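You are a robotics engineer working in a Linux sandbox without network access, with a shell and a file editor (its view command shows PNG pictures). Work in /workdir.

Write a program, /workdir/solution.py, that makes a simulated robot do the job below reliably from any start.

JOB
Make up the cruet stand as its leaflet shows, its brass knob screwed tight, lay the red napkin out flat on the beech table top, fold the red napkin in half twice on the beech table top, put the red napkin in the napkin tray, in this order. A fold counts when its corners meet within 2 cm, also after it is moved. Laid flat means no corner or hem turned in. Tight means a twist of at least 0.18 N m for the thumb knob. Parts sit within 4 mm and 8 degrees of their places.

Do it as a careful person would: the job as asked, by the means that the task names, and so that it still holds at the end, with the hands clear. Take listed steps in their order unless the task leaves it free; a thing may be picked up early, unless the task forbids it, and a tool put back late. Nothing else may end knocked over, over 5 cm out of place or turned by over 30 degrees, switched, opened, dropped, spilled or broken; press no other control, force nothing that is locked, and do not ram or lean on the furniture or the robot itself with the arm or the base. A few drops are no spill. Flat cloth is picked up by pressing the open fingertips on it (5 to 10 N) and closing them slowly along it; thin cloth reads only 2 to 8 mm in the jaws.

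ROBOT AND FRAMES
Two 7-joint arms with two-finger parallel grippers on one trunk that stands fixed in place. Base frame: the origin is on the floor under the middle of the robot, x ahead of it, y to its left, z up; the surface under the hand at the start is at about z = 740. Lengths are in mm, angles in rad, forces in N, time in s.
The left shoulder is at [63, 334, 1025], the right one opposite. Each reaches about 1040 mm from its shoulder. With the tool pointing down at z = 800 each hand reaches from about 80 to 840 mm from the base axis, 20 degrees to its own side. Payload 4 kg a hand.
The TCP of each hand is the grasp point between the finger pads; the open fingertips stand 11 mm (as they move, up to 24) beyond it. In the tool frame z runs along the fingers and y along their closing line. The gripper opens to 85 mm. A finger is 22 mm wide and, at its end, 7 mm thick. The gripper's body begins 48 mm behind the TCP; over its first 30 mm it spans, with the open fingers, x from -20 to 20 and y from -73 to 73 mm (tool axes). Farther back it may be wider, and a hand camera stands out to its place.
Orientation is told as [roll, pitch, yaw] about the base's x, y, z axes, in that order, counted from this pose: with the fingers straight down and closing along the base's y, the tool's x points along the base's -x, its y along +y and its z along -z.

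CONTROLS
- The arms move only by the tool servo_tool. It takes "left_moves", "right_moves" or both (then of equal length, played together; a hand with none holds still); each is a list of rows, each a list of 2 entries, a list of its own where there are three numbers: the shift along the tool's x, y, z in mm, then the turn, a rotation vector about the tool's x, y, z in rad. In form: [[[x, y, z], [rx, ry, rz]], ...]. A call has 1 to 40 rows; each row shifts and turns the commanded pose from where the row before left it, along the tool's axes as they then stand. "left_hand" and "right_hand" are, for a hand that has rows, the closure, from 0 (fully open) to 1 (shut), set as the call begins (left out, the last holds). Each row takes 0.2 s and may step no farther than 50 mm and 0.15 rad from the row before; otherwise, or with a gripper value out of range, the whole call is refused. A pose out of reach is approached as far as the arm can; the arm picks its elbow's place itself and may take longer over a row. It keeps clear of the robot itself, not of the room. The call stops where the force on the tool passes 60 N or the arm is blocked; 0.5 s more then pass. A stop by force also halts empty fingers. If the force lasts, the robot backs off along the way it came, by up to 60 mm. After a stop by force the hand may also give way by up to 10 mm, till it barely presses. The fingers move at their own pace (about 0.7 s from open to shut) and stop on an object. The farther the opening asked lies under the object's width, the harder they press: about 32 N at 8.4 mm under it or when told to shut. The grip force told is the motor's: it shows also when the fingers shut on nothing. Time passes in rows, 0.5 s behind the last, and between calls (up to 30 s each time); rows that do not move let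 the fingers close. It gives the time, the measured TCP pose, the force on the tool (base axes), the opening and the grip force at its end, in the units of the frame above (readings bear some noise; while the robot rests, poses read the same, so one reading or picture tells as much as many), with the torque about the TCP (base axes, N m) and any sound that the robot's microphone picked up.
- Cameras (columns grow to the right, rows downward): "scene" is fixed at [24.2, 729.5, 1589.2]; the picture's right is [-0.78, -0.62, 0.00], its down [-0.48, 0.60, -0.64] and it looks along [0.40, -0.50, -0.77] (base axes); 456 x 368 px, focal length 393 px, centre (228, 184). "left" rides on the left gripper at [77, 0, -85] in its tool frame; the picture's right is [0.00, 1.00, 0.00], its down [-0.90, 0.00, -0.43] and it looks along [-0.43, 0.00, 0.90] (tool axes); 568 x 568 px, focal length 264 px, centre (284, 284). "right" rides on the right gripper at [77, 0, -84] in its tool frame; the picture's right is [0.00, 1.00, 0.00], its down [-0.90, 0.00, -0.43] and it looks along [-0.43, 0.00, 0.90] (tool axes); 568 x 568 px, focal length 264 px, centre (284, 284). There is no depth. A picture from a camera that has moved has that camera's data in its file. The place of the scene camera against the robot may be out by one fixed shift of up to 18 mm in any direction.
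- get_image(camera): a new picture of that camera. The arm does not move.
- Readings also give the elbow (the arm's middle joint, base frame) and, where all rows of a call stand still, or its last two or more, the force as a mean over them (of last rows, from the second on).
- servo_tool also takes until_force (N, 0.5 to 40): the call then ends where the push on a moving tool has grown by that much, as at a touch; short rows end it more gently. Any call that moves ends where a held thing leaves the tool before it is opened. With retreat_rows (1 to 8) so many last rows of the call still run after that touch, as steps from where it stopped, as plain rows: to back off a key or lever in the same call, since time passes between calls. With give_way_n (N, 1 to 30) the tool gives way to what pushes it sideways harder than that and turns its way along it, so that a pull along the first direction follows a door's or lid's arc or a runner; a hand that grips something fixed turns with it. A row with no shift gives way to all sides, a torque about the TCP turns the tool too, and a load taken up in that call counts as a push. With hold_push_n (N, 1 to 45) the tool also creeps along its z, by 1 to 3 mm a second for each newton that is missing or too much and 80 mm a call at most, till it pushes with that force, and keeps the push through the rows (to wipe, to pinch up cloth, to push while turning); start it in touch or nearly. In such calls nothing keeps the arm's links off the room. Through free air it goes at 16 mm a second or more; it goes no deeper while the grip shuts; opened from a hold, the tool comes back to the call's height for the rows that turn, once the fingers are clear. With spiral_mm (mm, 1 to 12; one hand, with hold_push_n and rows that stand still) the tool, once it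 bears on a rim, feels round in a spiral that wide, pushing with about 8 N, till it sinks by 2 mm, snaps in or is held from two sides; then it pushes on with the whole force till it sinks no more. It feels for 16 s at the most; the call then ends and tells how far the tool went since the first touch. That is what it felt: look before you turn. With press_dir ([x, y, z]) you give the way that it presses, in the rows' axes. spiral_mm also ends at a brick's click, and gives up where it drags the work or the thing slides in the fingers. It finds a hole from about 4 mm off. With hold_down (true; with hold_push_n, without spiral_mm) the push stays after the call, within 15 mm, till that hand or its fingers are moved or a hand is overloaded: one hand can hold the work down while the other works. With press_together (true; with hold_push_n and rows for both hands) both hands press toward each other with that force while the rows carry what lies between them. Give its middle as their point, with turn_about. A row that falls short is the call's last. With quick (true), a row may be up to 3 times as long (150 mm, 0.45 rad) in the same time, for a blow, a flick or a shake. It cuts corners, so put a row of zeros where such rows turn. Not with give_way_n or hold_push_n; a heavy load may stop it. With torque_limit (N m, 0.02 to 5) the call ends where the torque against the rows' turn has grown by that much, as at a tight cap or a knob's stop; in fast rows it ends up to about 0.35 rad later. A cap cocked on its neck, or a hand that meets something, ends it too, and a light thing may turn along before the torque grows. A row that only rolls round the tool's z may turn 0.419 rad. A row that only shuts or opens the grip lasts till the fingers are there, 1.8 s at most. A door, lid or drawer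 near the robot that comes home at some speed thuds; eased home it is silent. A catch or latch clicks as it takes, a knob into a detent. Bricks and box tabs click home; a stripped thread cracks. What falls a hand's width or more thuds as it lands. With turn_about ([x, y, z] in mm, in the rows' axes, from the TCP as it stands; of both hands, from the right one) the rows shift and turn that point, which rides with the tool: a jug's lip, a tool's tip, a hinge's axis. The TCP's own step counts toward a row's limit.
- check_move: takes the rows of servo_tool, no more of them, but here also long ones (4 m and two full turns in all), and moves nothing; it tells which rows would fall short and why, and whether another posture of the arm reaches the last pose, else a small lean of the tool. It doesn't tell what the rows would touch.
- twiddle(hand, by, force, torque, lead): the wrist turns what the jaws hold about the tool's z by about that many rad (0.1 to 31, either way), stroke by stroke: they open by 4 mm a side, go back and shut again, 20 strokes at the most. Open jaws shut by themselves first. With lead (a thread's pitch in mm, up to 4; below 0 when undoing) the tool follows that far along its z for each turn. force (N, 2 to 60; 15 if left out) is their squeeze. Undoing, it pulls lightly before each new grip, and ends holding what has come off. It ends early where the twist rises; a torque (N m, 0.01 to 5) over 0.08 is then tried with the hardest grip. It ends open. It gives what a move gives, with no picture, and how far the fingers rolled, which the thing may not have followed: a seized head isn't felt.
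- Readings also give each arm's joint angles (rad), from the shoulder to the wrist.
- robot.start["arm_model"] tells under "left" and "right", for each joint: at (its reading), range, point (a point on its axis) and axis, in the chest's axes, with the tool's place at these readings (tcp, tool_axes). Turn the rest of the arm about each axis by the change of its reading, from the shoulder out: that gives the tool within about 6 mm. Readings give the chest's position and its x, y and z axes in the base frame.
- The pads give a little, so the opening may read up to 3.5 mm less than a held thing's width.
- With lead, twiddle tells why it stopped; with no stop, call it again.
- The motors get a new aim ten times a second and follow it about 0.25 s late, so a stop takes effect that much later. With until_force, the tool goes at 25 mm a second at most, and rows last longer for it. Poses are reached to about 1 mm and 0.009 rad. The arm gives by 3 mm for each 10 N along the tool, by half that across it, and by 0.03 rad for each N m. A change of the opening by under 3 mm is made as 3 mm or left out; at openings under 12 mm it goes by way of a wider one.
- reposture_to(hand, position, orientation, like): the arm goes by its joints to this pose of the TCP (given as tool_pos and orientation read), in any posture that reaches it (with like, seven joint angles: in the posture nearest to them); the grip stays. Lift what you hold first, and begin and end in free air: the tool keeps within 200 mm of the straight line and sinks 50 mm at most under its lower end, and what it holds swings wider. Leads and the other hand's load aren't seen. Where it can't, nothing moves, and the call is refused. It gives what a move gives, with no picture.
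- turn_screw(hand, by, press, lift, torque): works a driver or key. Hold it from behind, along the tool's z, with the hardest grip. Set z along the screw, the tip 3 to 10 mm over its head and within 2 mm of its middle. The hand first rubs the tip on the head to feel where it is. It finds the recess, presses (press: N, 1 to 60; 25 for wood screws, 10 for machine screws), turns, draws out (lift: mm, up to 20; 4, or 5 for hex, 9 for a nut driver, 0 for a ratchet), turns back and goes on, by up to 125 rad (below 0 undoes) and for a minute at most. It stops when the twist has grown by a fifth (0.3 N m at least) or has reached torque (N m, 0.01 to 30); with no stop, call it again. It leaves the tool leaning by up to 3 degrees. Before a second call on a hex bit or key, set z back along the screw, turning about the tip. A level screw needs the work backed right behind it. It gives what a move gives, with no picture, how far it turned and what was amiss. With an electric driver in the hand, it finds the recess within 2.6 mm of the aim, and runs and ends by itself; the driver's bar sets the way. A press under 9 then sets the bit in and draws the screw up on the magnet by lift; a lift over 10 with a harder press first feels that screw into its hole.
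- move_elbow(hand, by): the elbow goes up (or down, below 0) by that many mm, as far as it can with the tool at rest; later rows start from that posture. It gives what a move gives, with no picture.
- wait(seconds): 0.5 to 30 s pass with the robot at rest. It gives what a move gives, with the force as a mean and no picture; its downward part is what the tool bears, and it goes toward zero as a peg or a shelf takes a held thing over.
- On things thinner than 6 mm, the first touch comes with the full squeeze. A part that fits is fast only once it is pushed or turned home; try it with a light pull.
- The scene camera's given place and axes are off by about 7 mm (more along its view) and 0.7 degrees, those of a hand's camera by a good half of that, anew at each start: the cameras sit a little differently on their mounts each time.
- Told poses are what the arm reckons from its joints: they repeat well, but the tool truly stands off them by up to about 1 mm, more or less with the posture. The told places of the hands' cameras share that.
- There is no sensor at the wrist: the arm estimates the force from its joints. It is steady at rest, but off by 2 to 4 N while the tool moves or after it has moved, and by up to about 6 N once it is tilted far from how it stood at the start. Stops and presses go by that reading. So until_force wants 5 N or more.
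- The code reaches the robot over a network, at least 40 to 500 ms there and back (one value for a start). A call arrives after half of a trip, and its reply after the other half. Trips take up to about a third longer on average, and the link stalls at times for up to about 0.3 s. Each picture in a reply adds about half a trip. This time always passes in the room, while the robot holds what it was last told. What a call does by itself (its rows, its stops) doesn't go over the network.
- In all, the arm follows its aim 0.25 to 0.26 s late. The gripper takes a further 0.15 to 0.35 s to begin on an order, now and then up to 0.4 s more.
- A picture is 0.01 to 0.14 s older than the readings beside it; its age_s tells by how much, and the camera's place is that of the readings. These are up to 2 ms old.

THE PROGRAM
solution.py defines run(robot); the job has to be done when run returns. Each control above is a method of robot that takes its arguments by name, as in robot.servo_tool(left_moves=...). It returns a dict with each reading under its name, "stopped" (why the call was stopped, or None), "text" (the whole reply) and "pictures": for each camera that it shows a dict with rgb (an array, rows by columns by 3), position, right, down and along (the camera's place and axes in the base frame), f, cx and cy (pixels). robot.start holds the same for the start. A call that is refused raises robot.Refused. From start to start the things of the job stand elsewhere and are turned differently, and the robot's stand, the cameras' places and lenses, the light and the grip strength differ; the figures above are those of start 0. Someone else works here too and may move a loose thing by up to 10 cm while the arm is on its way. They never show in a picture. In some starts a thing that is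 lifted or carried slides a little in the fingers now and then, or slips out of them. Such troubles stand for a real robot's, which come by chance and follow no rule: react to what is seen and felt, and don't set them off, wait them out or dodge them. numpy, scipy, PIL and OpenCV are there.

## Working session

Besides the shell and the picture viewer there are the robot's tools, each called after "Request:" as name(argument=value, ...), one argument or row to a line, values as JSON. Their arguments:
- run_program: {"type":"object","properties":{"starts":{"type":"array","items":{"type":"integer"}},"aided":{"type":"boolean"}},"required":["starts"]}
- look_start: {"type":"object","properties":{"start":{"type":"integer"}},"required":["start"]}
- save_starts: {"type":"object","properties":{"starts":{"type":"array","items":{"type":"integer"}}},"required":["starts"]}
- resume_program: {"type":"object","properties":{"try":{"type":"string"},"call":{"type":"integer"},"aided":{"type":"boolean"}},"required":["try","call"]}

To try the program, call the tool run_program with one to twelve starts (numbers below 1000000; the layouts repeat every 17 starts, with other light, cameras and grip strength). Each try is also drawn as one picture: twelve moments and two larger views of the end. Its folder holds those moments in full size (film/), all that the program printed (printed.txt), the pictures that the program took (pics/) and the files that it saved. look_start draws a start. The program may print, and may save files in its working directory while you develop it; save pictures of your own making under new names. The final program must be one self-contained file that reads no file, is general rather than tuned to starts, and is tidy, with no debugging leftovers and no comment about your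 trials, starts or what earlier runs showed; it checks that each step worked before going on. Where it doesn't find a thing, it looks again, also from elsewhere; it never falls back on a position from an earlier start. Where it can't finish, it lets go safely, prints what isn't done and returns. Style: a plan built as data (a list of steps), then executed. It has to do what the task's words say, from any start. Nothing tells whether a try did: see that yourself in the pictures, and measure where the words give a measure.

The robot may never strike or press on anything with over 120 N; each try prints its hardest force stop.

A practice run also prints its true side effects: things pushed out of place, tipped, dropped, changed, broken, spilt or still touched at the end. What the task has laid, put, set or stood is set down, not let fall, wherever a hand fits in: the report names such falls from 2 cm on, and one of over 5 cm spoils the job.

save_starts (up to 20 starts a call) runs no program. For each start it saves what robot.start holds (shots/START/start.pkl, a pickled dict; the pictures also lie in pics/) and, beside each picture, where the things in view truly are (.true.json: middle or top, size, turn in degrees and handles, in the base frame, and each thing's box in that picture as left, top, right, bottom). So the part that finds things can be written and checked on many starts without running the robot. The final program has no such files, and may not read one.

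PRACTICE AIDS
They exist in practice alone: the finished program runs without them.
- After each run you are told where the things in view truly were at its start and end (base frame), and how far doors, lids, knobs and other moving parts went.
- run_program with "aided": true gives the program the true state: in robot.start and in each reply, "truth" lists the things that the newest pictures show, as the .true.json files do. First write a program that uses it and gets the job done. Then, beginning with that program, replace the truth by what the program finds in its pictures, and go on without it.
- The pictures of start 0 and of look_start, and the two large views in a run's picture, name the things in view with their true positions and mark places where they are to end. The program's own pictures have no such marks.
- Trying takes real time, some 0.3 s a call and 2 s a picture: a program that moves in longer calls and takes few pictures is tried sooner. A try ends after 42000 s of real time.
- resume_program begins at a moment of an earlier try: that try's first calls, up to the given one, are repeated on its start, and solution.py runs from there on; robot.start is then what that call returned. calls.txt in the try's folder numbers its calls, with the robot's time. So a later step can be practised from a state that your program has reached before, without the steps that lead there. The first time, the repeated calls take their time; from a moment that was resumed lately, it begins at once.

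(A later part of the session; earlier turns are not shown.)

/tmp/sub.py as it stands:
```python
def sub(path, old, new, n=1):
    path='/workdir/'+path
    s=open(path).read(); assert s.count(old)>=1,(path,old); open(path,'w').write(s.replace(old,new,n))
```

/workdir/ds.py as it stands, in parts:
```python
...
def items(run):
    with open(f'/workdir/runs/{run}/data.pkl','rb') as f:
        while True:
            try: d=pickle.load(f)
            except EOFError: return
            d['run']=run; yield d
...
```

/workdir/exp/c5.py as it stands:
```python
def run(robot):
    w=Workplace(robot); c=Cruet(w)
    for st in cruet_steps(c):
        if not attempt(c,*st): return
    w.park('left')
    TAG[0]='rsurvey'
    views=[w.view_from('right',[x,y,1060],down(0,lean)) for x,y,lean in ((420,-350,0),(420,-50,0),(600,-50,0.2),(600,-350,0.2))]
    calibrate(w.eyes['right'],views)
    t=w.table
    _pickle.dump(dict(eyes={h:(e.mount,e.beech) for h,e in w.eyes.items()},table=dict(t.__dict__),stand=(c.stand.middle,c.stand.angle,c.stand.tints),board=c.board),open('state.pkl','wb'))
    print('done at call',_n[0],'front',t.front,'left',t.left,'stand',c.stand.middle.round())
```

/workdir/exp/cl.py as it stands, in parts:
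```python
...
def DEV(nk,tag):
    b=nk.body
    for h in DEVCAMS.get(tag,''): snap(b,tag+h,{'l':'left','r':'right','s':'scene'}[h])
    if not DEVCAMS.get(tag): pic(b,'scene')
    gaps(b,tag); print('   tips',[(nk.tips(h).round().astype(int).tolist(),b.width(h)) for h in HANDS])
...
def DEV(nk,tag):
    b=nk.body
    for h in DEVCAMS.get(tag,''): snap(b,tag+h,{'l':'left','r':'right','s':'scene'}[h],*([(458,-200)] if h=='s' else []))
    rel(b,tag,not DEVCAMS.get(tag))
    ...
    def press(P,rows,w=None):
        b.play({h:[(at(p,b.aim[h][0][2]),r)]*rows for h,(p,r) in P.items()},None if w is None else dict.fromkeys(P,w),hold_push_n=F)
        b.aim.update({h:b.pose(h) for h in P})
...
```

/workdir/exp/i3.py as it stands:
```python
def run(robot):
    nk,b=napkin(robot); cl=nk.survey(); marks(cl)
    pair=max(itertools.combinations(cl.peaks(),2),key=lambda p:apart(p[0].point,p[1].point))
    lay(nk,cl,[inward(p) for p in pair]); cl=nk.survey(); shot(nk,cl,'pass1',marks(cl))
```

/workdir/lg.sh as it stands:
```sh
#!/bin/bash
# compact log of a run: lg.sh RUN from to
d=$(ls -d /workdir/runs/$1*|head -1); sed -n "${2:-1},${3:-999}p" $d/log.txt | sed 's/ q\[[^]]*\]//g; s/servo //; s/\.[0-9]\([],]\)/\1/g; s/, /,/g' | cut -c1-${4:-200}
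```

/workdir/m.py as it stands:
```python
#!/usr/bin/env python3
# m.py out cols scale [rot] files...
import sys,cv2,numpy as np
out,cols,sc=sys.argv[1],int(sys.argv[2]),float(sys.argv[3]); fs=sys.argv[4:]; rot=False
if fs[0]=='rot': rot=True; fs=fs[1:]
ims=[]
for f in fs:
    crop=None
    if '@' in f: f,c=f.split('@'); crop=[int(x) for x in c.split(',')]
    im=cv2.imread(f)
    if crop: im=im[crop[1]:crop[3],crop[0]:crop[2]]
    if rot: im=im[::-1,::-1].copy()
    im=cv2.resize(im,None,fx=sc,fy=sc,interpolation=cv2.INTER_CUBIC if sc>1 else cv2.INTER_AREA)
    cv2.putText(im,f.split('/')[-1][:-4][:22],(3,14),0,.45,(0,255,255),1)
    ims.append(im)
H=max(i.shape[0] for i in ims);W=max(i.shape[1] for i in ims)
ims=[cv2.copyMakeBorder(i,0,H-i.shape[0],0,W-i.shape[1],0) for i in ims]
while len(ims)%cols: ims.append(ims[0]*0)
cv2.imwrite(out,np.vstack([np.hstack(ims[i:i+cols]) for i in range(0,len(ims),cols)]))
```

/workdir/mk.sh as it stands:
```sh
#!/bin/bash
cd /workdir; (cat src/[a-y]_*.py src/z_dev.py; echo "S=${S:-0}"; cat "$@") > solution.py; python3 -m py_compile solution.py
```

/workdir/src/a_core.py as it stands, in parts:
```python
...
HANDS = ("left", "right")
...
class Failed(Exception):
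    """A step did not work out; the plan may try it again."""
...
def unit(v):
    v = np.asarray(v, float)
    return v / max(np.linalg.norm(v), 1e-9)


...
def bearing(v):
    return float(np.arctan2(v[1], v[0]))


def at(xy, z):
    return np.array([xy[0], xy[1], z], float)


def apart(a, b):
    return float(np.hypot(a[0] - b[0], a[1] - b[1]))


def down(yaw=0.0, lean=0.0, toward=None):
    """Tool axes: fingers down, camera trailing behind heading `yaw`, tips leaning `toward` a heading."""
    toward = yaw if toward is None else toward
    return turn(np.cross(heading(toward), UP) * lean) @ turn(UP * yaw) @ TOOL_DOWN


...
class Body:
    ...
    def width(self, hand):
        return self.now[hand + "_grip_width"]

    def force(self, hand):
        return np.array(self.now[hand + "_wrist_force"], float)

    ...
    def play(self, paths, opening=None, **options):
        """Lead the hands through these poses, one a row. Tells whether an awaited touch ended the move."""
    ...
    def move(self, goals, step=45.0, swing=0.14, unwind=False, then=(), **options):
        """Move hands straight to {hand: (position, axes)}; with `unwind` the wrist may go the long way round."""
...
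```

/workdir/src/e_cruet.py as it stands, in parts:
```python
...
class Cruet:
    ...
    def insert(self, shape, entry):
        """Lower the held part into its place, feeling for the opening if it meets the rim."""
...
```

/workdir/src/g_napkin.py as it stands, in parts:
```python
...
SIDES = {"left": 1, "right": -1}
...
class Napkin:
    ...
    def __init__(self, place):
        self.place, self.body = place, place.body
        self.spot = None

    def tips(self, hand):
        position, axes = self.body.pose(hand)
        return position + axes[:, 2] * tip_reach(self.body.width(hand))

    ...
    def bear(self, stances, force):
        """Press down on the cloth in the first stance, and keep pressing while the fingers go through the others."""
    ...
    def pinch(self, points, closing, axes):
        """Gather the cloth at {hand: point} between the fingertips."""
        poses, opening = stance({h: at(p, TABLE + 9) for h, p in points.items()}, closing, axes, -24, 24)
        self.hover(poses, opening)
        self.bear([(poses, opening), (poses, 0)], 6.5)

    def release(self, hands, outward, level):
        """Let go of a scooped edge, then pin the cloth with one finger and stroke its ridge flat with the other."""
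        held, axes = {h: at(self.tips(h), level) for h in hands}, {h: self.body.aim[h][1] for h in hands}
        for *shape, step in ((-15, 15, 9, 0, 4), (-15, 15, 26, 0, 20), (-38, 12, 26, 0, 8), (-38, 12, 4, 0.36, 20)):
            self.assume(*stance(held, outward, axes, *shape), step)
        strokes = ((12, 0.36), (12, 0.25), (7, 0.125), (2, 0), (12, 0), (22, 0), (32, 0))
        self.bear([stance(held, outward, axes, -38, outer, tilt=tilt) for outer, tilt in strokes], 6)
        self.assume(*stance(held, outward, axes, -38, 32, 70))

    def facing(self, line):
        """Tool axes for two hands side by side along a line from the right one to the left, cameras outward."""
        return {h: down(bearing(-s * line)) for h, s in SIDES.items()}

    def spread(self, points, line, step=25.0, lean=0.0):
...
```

```bash
cd /workdir; grep -n "limit" -B3 -A2 runs/092_start0/log.txt | sed 's/ q\[[^]]*\]//g; s/servo //; s/, /,/g' | cut -c1-260; ./lg.sh 092 5 20
```

```text
#5 424.4 L2 [400,220,833] [0.01,0,-1.57] F[0,1,0] w47.9 g0.1 R2 [399,8,834] [-0,-0,1.58] F[-1,0,1] w48.5 g0.1  [1s] {'stops so far': '1,the hardest at 88 N'}
#6 425.7 L3 [400,220,769] [0.01,0,-1.57] F[0,2,-1] w47.9 g0.0 R3 [399,8,769] [0,-0,1.58] F[0,-1,0] w48.5 g0.1  [1s] {'stops so far': '1,the hardest at 88 N'}
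#7 426.7 L1 [400,219,770] [0,-0,-1.57] F[1,2,-1] w47.9 g0.0  [1s] {'stops so far': '1,the hardest at 88 N'}
#8 427.7 R1 [400,10,769] [0,0,1.57] F[0,-1,-1] w48.5 g0.1  [2s] {'stops so far': '1,the hardest at 88 N'}
#9 429.8 L7 [401,220,762] [0,0,-1.57] F[-1,2,7] w48.5 g1.8 R7 [400,9,762] [0,-0,1.57] F[-2,-2,8] w48.8 g1.6  [4s] {'stops so far': '1,the hardest at 88 N'}
#10 432.6 L7 [400,219,765] [0,-0,-1.57] F[-1,1,6] w9.2 g32.3 R7 [400,11,765] [-0,-0,1.58] F[-1,1,7] w2.0 g12.1  [7s] {'stops so far': '1,the hardest at 88 N'}
#11 433.5 L1 [400,219,765] [0,-0,-1.57] F[-1,1,6] w9.2 g31.7 R1 [400,11,765] [-0,-0,1.58] F[-1,1,7] w2.0 g12.1  [4s] {'stops so far': '1,the hardest at 88 N'}
#12 434.9 L3 [400,219,765] [0,-0,-1.57] F[-1,1,6] w9.2 g31.9 R3 [400,11,765] [-0,-0,1.58] F[-1,1,7] w2.0 g11.9  [7s] {'stops so far': '1,the hardest at 88 N'}
#13 436.8 L1 [400,219,765] [0,-0,-1.57] F[-1,0,-1] w10.6 g20.5 R1 [400,11,765] [-0,-0,1.58] F[-1,0,0] w2.0 g18.6  [7s] {'stops so far': '1,the hardest at 88 N'}
#14 438.3 L1 [400,219,765] [0,-0,-1.57] F[-1,0,-1] w9.2 g31.9 R1 [400,11,765] [-0,-0,1.58] F[-2,0,0] w1.7 g32.0  [5s] {'stops so far': '1,the hardest at 88 N'}
#15 440.5 L7 [400,219,765] [0,0,-1.57] F[-1,0,6] w9.2 g31.3 R7 [400,11,765] [0,-0,1.57] F[-2,0,4] w1.7 g32.2  [7s] {'stops so far': '1,the hardest at 88 N'}
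#16 442.7 L7 [399,220,762] [0,0,-1.57] F[-2,1,6] w48.5 g1.1 R7 [400,9,762] [0,0.01,1.57] F[-2,-2,6] w48.5 g0.6  [6s] {'stops so far': '1,the hardest at 88 N'}
#17 443.8 L1 [399,220,784] [0,0,-1.57] F[0,1,-1] w47.9 g0.0 R1 [399,8,784] [0,0.01,1.57] F[0,0,0] w47.9 g0.1  [2s] {'stops so far': '1,the hardest at 88 N'}
#18 444.9 L2 [450,220,769] [-0,0,-1.57] F[1,0,0] w47.9 g0.1 R2 [449,10,769] [0,-0,1.57] F[0,1,0] w47.9 g0.0  [2s] {'stops so far': '1,the hardest at 88 N'}
#19 447.1 L7 [450,220,762] [-0,0,-1.57] F[0,1,6] w48.5 g1.4 R7 [450,10,762] [-0,-0,1.57] F[-1,-2,6] w48.5 g1.2  [5s] {'stops so far': '1,the hardest at 88 N'}
#20 449.8 L7 [448,219,765] [0,0,-1.57] F[-2,1,8] w14.5 g1.1 R7 [450,10,765] [-0,-0,1.57] F[0,-1,9] w13.9 g1.6  [6s] {'stops so far': '1,the hardest at 88 N'}
```

```bash
cd /workdir; ./lg.sh 092 1 4 260; ./lg.sh 084 1 2 260; cat exp/fl.py; ls runs | tail -3
```

```text
#1 412.8 R35 [391,-39,918] [0,0.07,1.54] F[1,-1,1] w48.5 g0.1  [4s] {'stops so far': '1,the hardest at 88 N'}
#2 413.9 R1 [400,-41,903] [-0,-0,1.58] F[0,0,-1] w48.5 g0.0  [1s] {'stops so far': '1,the hardest at 88 N'}
#3 421.5 L34 [397,271,903] [-0.01,0.04,-1.57] F[0,1,0] w47.9 g0.1  [4s] {'stops so far': '1,the hardest at 88 N'}
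#4 422.5 L1 [400,270,904] [0.01,0,-1.57] F[0,2,0] w47.9 g0.1  [1s] {'stops so far': '1,the hardest at 88 N'}
#1 409.6 L1 [394,441,1080] [-0,0,0] F[1,1,-1] w60.7 g0.0 R1 [484,89,1041] [0,0,-0] F[-2,-1,-1] w85.1 g0.0  [1s] 
#2 411.8 L3 [389,569,1080] [0,0,0] F[0,0,0] w60.7 g0.1 R3 [490,-38,1040] [0,0,-0] F[0,0,1] w85.1 g0.2  [1s] 
def choose_spot(self):
    table=self.place.table; cloud=np.vstack([self.tray.cloud(),self.basket.cloud(),self.stand.cloud()[::5],table.leaflet_cloud()[:60]])
    spots=mesh(max(table.front+180,480)+np.arange(0,30,10),self.tray.middle[1]+np.arange(300,440,5),LYING).reshape(-1,3)
    room=(np.abs(spots[:,None,:2]-cloud[None,:,:2])-[30,0]).max(2).min(1)
    self.spot=spots[np.argmax(np.minimum(room,215)-0.15*np.abs(spots[:,1]))]; print('spot',self.spot,room.max())
def level_grip(self,hand,point,closing,yaw=None):
    """Tool axes that close along a level direction, leaned about it as far as it takes to reach a point."""
    arm=self.body.arms[hand]; out=across(closing)*np.sign(across(closing)@(point-arm.shoulder))
    axes=down(bearing(out) if yaw is None else yaw)
    for lean in np.arange(0,0.8,0.04):
        r=turn(np.cross(out,UP)*lean)@axes
        if arm.stretch(*tips_at(point+50*UP,r))<0.98: break
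    return r
def draw_out(self):
    body,place,hand=self.body,self.place,'right'
    mid=self.basket.middle; yaw=bearing(mid-body.arms[hand].shoulder)
    view=place.view_from(hand,at(mid-110*heading(yaw),930),down(yaw,0.25))
    basket=self.basket=find_box([view],BASKET,place.table)
    heap=Cloth([view],basket.middle,170,763)
    signs=min(itertools.product((1,-1),repeat=2),key=lambda s:apart(basket.point(BASKET.half*s,0),self.spot+[-150,100,0]))
    corner,closing=basket.point(BASKET.half*signs,BASKET.floor),basket.axes[:,1]
    spots=heap.plane[::3,::3].reshape(-1,3)
    spots=spots[np.all([heap.covers(spots+k*closing) for k in (-20,0,20)],0)]
    axes=level_grip(self,hand,corner,closing); rim=basket.cloud()
    for point in spots[np.argsort(np.linalg.norm(spots-corner,axis=1))]:
        point=at(point,BASKET.floor+11*abs(axes[2,0]))
        if basket.outside_by(point)<-12 and clearance(*tips_at(point,axes,36),36,rim)>7: break
    print('grasp',basket.local(point).round(),'basket err',(basket.middle-thing(body,'linen basket')['centre']).round(),'lean',axes[2,0].round(2))
    poses={hand:tips_at(point+9*UP,axes,36)}
    place.travel(hand,*poses[hand],opening=36); body.move(poses,step=25); body.settle(hand,*poses[hand],1.0)
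    self.bear([(poses,36),(poses,0)],6.5); print('w',body.width(hand))
    goal=self.spot+[-135,165,0]; way=unit(at(goal-point,0))
    end=turn(UP*wrap(2*(bearing(way)-bearing(closing)))/2)@down(bearing(axes[:,1])-np.pi/2)
    self.lead({hand:at(point,815)},{hand:axes})
    self.lead({hand:at(point+120*way,815)},{hand:end})
    self.lead({hand:at(goal-100*way,775)},{hand:end}); self.lead({hand:at(goal,750)},{hand:end})
    body.jaws(hand,40); body.shift(hand,80*UP)
Napkin.choose_spot=choose_spot

def take(self,points):
    """Pinch the cloth at two points; gives the line from the right hand to the left one."""
    points=dict(zip(HANDS,sorted(points,key=lambda p:-p[1])))
    line=unit(at(points['left']-points['right'],0))
    self.pinch(points,across(line),self.facing(line)); print('   widths',[self.body.width(h) for h in HANDS])
    return line
def lay(self,cloth,points):
    body=self.body; line=take(self,points); X,Y=np.eye(3)[:2]
    middle,span=np.mean(points,0),apart(*points)
    way=X*np.sign(-across(line)@(middle-cloth.middle))
    self.carry(middle,line,span-10,TABLE+110)
    high=self.spot+0*X
    self.carry(high,Y,span-10,TABLE+335,30)
    wide={h:self.reaching(h,at(high+s*235*Y,TABLE+335),self.facing(Y)[h]) for h,s in SIDES.items()}
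    for _ in range(3):
        body.move(wide,step=10,until_force=6)
        pull=(body.force('right')-body.force('left'))[1]/2
        span=apart(self.tips('left'),self.tips('right')); print('   span',round(span),'pull',round(pull,1),[body.width(h) for h in HANDS])
        if pull>3.5: break
    DEV(self,'taut')
    span-=8; hang=SIDE-25 if span<330 else 235
    end=self.spot+way*(SIDE/2-24)
    for back,height in ((hang+25,hang+25),(hang-5,hang-25),(0.45*hang,0.3*hang),(40,22),(0,9)):
        self.carry(end-back*way,Y,span,TABLE+height,20)
    poses={h:body.aim[h] for h in HANDS}
    self.bear([(poses,0),(poses,48)],5)
    body.move({h:(body.aim[h][0]+70*UP,None) for h in HANDS})
def inward(peak,by=30): return peak.point+by*peak.inward
def marks(cl):
    P=cl.peaks(); print('   peaks',[(p.point[:2].astype(int).tolist(),round(p.likeness,2)) for p in P]); return [p.point for p in P]
090_start4
091_start9
092_start0
```

```bash
cd /workdir; python3 - <<'P'
import sys; sys.path.insert(0,'/tmp')
import os
if not os.path.exists('/tmp/sub.py'):
    open('/tmp/sub.py','w').write('''def sub(path, old, new, n=1):
    path='/workdir/'+path
    s=open(path).read(); assert s.count(old)>=1,(path,old); open(path,'w').write(s.replace(old,new,n))
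''')
from sub import sub
g='src/g_napkin.py'
sub(g,'''        self.bear([(poses, opening), (poses, 0)], 6.5)
''','''        self.bear([(poses, opening), (poses, 0)], 6.5)
        self.squeeze(poses)

    def squeeze(self, hands):
        """Fingers that met thin cloth may rest on it lightly: ease them and shut again till they press."""
        body = self.body
        for _ in range(3):
            light = [hand for hand in hands if body.now[hand + "_grip_force"] < 16]
            for opening in (5, 0) if light else ():
                body.play({hand: [body.aim[hand]] for hand in light}, dict.fromkeys(light, opening))
''')
sub(g,'''    def facing(self, line):
        """Tool axes for two hands side by side along a line from the right one to the left, cameras outward."""
        return {h: down(bearing(-s * line)) for h, s in SIDES.items()}
''','''    def facing(self, line):
        """Tool axes for two hands side by side along a line from the right one to the left."""
        return {"left": down(bearing(-line if self.close_together else line)), "right": down(bearing(line))}
''')
sub(g,"        self.spot = None\n","        self.spot, self.close_together = None, True\n")
f='exp/fl.py'
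sub(f,"self.bear([(poses,36),(poses,0)],6.5);","self.bear([(poses,36),(poses,0)],6.5); self.squeeze(poses);")
sub(f,"    line=unit(at(points['left']-points['right'],0))\n","    line=unit(at(points['left']-points['right'],0)); self.close_together=False\n")
sub(f,"print('   widths',[self.body.width(h) for h in HANDS])","print('   widths',[(self.body.width(h),self.body.now[h+'_grip_force']) for h in HANDS])")
sub(f,'''        body.move(wide,step=10,until_force=6)
        pull=(body.force('right')-body.force('left'))[1]/2
        span=apart(self.tips('left'),self.tips('right')); print('   span',round(span),'pull',round(pull,1),[body.width(h) for h in HANDS])
        if pull>3.5: break
    DEV(self,'taut')
''','''        body.move(wide,step=10,until_force=5)
        before,span=span,apart(self.tips('left'),self.tips('right')); print('   span',round(span),[body.width(h) for h in HANDS])
        if min(body.width(h) for h in HANDS)<0.8: raise Failed('slipped')
        if _ and span-before<15: break
    DEV(self,'taut')
''')
sub(f,"s*235*Y","s*205*Y")
P
S=4 ./mk.sh exp/cl.py exp/nd.py exp/fl.py exp/i3.py
```

```text
(no output)
```

Request:
resume_program(
  try="089_start4",
  call=322,
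  aided=true,
)

```text
start 4: the program ran to its end; ended at 748 s after 32 calls; force stops 0; side effects: none; picture: runs/093_start4/film.png
truly, at the start (base frame, mm): cruet stand middle [565.0, 253.0, 803.0], turned -69.0 degrees; handle post middle [419.0, 491.0, 796.0], turned -93.0 degrees; salt shaker middle [400.0, 207.0, 778.0], turned 45.0 degrees; pepper shaker middle [279.0, 488.0, 778.0], turned 118.0 degrees; sesame oil cruet middle [468.0, 397.0, 784.0], turned -160.0 degrees; rice vinegar cruet middle [373.0, 306.0, 784.0], turned 91.0 degrees; thumb knob middle [346.0, 537.0, 756.0], turned 165.0 degrees; red napkin middle [661.0, -243.0, 770.0], its own corners [[610.0, -124.0, 759.0], [573.0, -307.0, 756.0], [730.0, -357.0, 757.0], [742.0, -178.0, 757.0]], 32% lying open; beech table top top [598.0, 50.0, 740.0], turned -90.0 degrees; napkin tray top [408.0, -270.0, 745.0], turned -90.0 degrees; linen basket middle [659.0, -244.0, 758.0], turned -95.0 degrees; peg board middle [389.0, 492.0, 755.0], turned -93.0 degrees; napkin tray middle [408.0, -270.0, 754.0], turned -90.0 degrees; leaflet middle [800.0, 292.0, 873.0], turned -86.0 degrees
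truly, at the end (base frame, mm): cruet stand middle [563.0, 441.0, 803.0], turned -69.0 degrees; handle post middle [562.0, 441.0, 810.0], turned -75.0 degrees; salt shaker middle [512.0, 462.0, 790.0], turned 30.0 degrees; pepper shaker middle [540.0, 390.0, 790.0], turned -159.0 degrees; sesame oil cruet middle [584.0, 491.0, 796.0], turned 87.0 degrees; rice vinegar cruet middle [614.0, 418.0, 796.0], turned -120.0 degrees; thumb knob middle [563.0, 441.0, 865.0], turned 165.0 degrees; red napkin middle [378.0, 67.0, 743.0], its own corners [[333.0, 285.0, 741.0], [501.0, 98.0, 746.0], [344.0, -152.0, 743.0], [495.0, 83.0, 741.0]], 47% lying open; beech table top top [598.0, 50.0, 740.0], turned -90.0 degrees; napkin tray top [408.0, -270.0, 745.0], turned -90.0 degrees; peg board middle [389.0, 492.0, 755.0], turned -92.0 degrees; leaflet middle [800.0, 292.0, 873.0], turned -86.0 degrees
spot [480.          74.65788696 741.        ] 190.0
   peaks [([272, 257], np.float64(0.06)), ([397, -14], np.float64(0.31)), ([522, -46], np.float64(0.82)), ([549, 52], np.float64(0.23))]
   widths [(2.9, 24.7), (2.0, 25.0)]
   span 355 [2.9, 2.0]
   span 404 [2.9, 2.0]
   span 408 [2.9, 2.0]
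taut     [[493, 314, 1087], [478, 95, 919], [467, -157, 1082], [473, 84, 909]]
   peaks [([350, -154], np.float64(0.06)), ([506, 92], np.float64(0.6)), ([332, 281], np.float64(0.0))]
pass1    call 32 t 748.2 open 0.47 area 0.422 [[333, 285, 741], [501, 98, 746], [344, -152, 743], [495, 83, 741]]
```

```bash
cd /workdir; rm -f v/a.png; python3 m.py v/a.png 3 0.9 runs/093_*/s0*.png
```

```text
(no output)
```

View /workdir/v/a.png

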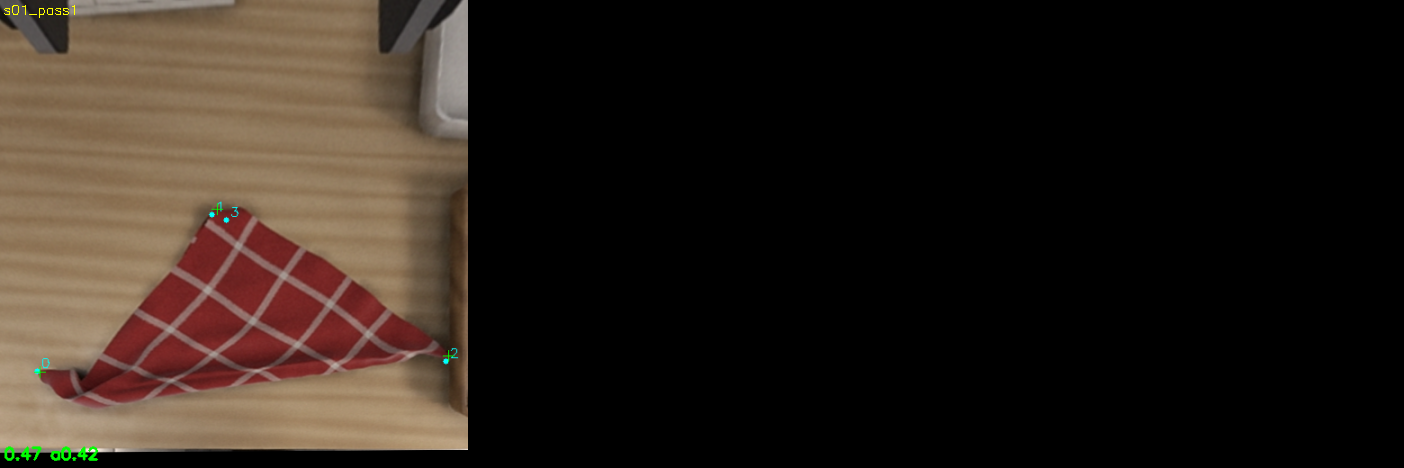

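```bash
cd /workdir; wc -l src/*.py exp/fl.py exp/nd.py exp/cl.py exp/c4.py exp/c5.py exp/i3.py; cat src/a_core.py
```

```text
   260 src/a_core.py
   220 src/b_vision.py
   378 src/c_things.py
    61 src/d_place.py
   494 src/e_cruet.py
    65 src/f_boxes.py
    94 src/f_cloth.py
   215 src/g_napkin.py
    38 src/z_dev.py
    69 exp/fl.py
    21 exp/nd.py
   200 exp/cl.py
    41 exp/c4.py
    11 exp/c5.py
     4 exp/i3.py
  2171 total
"""Cruet stand and napkin: assemble the stand, then spread, fold and stow the napkin."""
import collections
import itertools

import cv2
import numpy as np
from scipy import ndimage, optimize
from scipy.spatial.transform import Rotation

HANDS = ("left", "right")
UP = np.array([0.0, 0.0, 1.0])
TOOL_DOWN = np.diag([-1.0, 1.0, -1.0])
STILL = [[0.0, 0.0, 0.0], [0.0, 0.0, 0.0]]
FULL_OPENING = 85.0


class Failed(Exception):
    """A step did not work out; the plan may try it again."""


class OutOfReach(Failed):
    """An arm fell short of a pose."""


# ---------------------------------------------------------------- geometry

def unit(v):
    v = np.asarray(v, float)
    return v / max(np.linalg.norm(v), 1e-9)


def turn(rotvec):
    return Rotation.from_rotvec(rotvec).as_matrix()


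def rotvec_of(matrix):
    return Rotation.from_matrix(matrix).as_rotvec()


def wrap(angle):
    return (angle + np.pi) % (2 * np.pi) - np.pi


def heading(angle):
    return np.array([np.cos(angle), np.sin(angle), 0.0])


def bearing(v):
    return float(np.arctan2(v[1], v[0]))


def at(xy, z):
    return np.array([xy[0], xy[1], z], float)


def apart(a, b):
    return float(np.hypot(a[0] - b[0], a[1] - b[1]))


def down(yaw=0.0, lean=0.0, toward=None):
    """Tool axes: fingers down, camera trailing behind heading `yaw`, tips leaning `toward` a heading."""
    toward = yaw if toward is None else toward
    return turn(np.cross(heading(toward), UP) * lean) @ turn(UP * yaw) @ TOOL_DOWN


def tip_reach(opening):
    """How far the fingertips stand beyond the TCP at this opening."""
    return float(np.interp(opening, [0, 20, 36, 50, 65, 85], [24.0, 23.8, 22.5, 20.5, 17.5, 11.0]))


# ---------------------------------------------------------------- arm model

class Arm:
    """Kinematics of one arm, to foresee what it reaches and how its wrist winds up."""

    def __init__(self, model, chest):
        self.zero = np.array(model["at"])
        self.limit = np.array(model["range"])
        self.points = np.array(model["point"]) + chest
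        self.axes = np.array([unit(a) for a in model["axis"]])
        self.tcp = np.array(model["tcp"]) + chest
        self.tool = Rotation.from_matrix(np.array(model["tool_axes"]).T).as_matrix()
        self.shoulder = self.points[1]

    def forward(self, q):
        spins = turn(self.axes * (q - self.zero)[:, None])
        rot, shift, points, axes = np.eye(3), np.zeros(3), [], []
        for spin, point, axis in zip(spins, self.points, self.axes):
            points.append(rot @ point + shift)
            axes.append(rot @ axis)
            shift = shift + rot @ (point - spin @ point)
            rot = rot @ spin
        return rot @ self.tcp + shift, rot @ self.tool, np.array(points), np.array(axes)

    def follow(self, q, poses):
        """Joint angles after tracking these poses with an endless last joint, and the worst miss in mm."""
        q, worst = np.array(q, float), 0.0
        low, high = self.limit[:6, 0] + 0.05, self.limit[:6, 1] - 0.05
        low[3] = 0.25
        for position, axes in poses:
            for _ in range(8):
                p, r, points, joints = self.forward(q)
                error = np.r_[(position - p) / 300, rotvec_of(axes @ r.T)]
                if np.linalg.norm(error) < 0.004:
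                    break
                jac = np.vstack([np.cross(joints, p - points).T / 300, joints.T])
                ease = np.r_[np.clip(np.minimum(q[:6] - low, high - q[:6]) / 0.3, 0.15, 1), 1]
                step = ease * (jac.T @ np.linalg.solve(jac * ease @ jac.T + 2e-3 * np.eye(6), error))
                q += step / max(1.0, np.abs(step).max() / 0.4)
                q[:6] = np.clip(q[:6], low, high)
            worst = max(worst, 300 * np.linalg.norm(error))
        return q, worst

    def stretch(self, position, axes):
        """Share of the arm's length that it takes to put the wrist behind this pose."""
        hand = np.linalg.norm(self.tcp - self.points[5])
        length = np.linalg.norm(self.points[3] - self.points[1]) + np.linalg.norm(self.points[5] - self.points[3])
        return np.linalg.norm(position - hand * axes[:, 2] - self.shoulder) / length


# ---------------------------------------------------------------- motion

def glide(start, end, count, spin=0):
    """Poses on the straight way from one pose to another, with `spin` more full turns of the wrist."""
    swing = rotvec_of(start[1].T @ end[1])
    return [(start[0] + (end[0] - start[0]) * t, start[1] @ turn(swing * t) @ turn(UP * 2 * np.pi * spin * t))
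            for t in np.arange(1, count + 1) / count]


def rows_along(start, path):
    """The servo rows that lead from a pose through these others."""
    return [[(r.T @ (position - p)).tolist(), rotvec_of(r.T @ axes).tolist()]
            for (p, r), (position, axes) in zip([start, *path], path)]


def rows_needed(start, end, step, spin=0, swing=0.14):
    twist = rotvec_of(start[1].T @ end[1])
    angle = np.hypot(np.linalg.norm(twist[:2]), twist[2] + 2 * np.pi * spin)
    if spin:
        angle += np.linalg.norm(twist[:2])
    return int(max(1, np.ceil(np.linalg.norm(end[0] - start[0]) / step), np.ceil(angle / swing)))


class Body:
    """The robot's two hands: readings, the poses last commanded, and moves in the base frame."""

    def __init__(self, robot):
        self.robot = robot
        self.now = dict(robot.start)
        chest = np.array(self.now["chest position"], float)
        self.arms = {h: Arm(robot.start["arm_model"][h], chest) for h in HANDS}
        self.aim = {h: self.pose(h) for h in HANDS}
        self.first_joints = {h: self.joints(h) for h in HANDS}

    def pose(self, hand):
        axes = Rotation.from_euler("xyz", self.now[hand + "_orientation"]).as_matrix() @ TOOL_DOWN
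        return np.array(self.now[hand + "_tool_pos"], float), axes

    def width(self, hand):
        return self.now[hand + "_grip_width"]

    def force(self, hand):
        return np.array(self.now[hand + "_wrist_force"], float)

    def joints(self, hand):
        return np.array(self.now[hand + "_joint angles"], float)

    def call(self, control, **arguments):
        try:
            reply = getattr(self.robot, control)(**arguments)
        except self.robot.Refused as refusal:
            raise Failed(f"{control} was refused: {refusal}") from refusal
        self.now.update(reply)
        return reply

    def play(self, paths, opening=None, **options):
        """Lead the hands through these poses, one a row. Tells whether an awaited touch ended the move."""
        for hand, width in (opening or {}).items():
            options[hand + "_hand"] = float(np.clip(1 - width / FULL_OPENING, 0, 1))
        total = len(next(iter(paths.values())))
        for first in range(0, total, 40):
            moves = {}
            for hand, path in paths.items():
                moves[hand + "_moves"] = rows_along(self.aim[hand], path[first:first + 40])
                self.aim[hand] = path[first:first + 40][-1]
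            reply = self.call("servo_tool", **moves, **options)
            stopped = reply["stopped"]
            for hand in paths:
                (p, r), (aim_p, aim_r) = self.pose(hand), self.aim[hand]
                miss = max(np.linalg.norm(p - aim_p), 100 * np.linalg.norm(rotvec_of(r.T @ aim_r)))
                if stopped or miss > 2.5:
                    self.aim[hand] = (p, r)
                if miss > 10 and not stopped and any(hand in key and "out of reach" in key for key in reply):
                    raise OutOfReach(f"the {hand} hand cannot reach {np.round(aim_p)}")
            if stopped and ("spiral_mm" in options or "until_force" in options and "changed by" in stopped):
                return True
            if stopped:
                raise Failed(stopped)
        return False

    def reaches(self, hand, poses):
        """Ask the robot whether the hand gets through these poses from where it is."""
        reply = self.robot.check_move(**{hand + "_moves": rows_along(self.aim[hand], poses)})
        return "fall short" not in reply["text"]

    def untangle(self, hand):
        """Bring an arm whose wrist is at its end back into its first posture, fingers down."""
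        position = self.pose(hand)[0]
        self.call("reposture_to", hand=hand, position=at(position, max(position[2] + 60, 1000)).tolist(),
                  orientation=[0, 0, 0], like=self.first_joints[hand].tolist())
        self.aim[hand] = self.pose(hand)

    def foresee(self, hand, poses):
        """Joint angles and worst miss if the hand went through these poses by the short way."""
        way, last = [], self.aim[hand]
        for pose in poses:
            way += glide(last, pose, rows_needed(last, pose, 80, swing=0.35))
            last = pose
        return self.arms[hand].follow(self.joints(hand), way)

    def move(self, goals, step=45.0, swing=0.14, unwind=False, then=(), **options):
        """Move hands straight to {hand: (position, axes)}; with `unwind` the wrist may go the long way round."""
        goals = {h: (np.array(p, float), self.aim[h][1] if r is None else r) for h, (p, r) in goals.items()}
        spins = dict.fromkeys(goals, 0)
        if unwind:
            for hand, goal in goals.items():
                joints = np.array([self.foresee(hand, [goal, *then][:n + 1])[0] for n in range(len(then) + 1)])
                winding = joints[:, 6] + 0.85 * joints[:, 4]
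                middle = (winding.max() + winding.min()) / 2
                if np.abs(joints[:, 6]).max() > 2.6 and abs(middle) > np.pi + 0.2:
                    arm = self.arms[hand]
                    spins[hand] = -int(np.sign(middle) * np.sign(arm.axes[6] @ arm.tool[:, 2]))
        count = max(rows_needed(self.aim[h], g, step, spins[h], swing) for h, g in goals.items())
        return self.play({h: glide(self.aim[h], g, count, spins[h]) for h, g in goals.items()}, **options)

    def go(self, hand, position, axes=None, opening=None, **options):
        opening = None if opening is None else {hand: opening}
        return self.move({hand: (position, axes)}, opening=opening, **options)

    def shift(self, hand, by, **options):
        return self.go(hand, self.aim[hand][0] + np.array(by, float), **options)

    def jaws(self, hand, opening, rows=1, **options):
        return self.play({hand: [self.aim[hand]] * rows}, {hand: opening}, **options)

    def leaning(self, hand, position, axes, most=0.97):
        """These axes, with the fingers leaned away from the shoulder as far as it takes to reach a position."""
        arm = self.arms[hand]
        hinge = np.cross(heading(bearing(position - arm.shoulder)), UP)
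        leaned = [turn(hinge * lean) @ axes for lean in np.arange(0, 0.9, 0.04)]
        return next((r for r in leaned if arm.stretch(position, r) < most), leaned[-1])

    def settle(self, hand, position, axes, within=0.6):
        """Trim the commanded pose till the measured one is where it should be."""
        for _ in range(4):
            p, r = self.pose(hand)
            if np.linalg.norm(position - p) < within and np.linalg.norm(rotvec_of(r.T @ axes)) < 0.008:
                break
            aim_p, aim_r = self.aim[hand]
            self.go(hand, aim_p + 0.8 * (position - p), turn(0.8 * rotvec_of(axes @ r.T)) @ aim_r)
```

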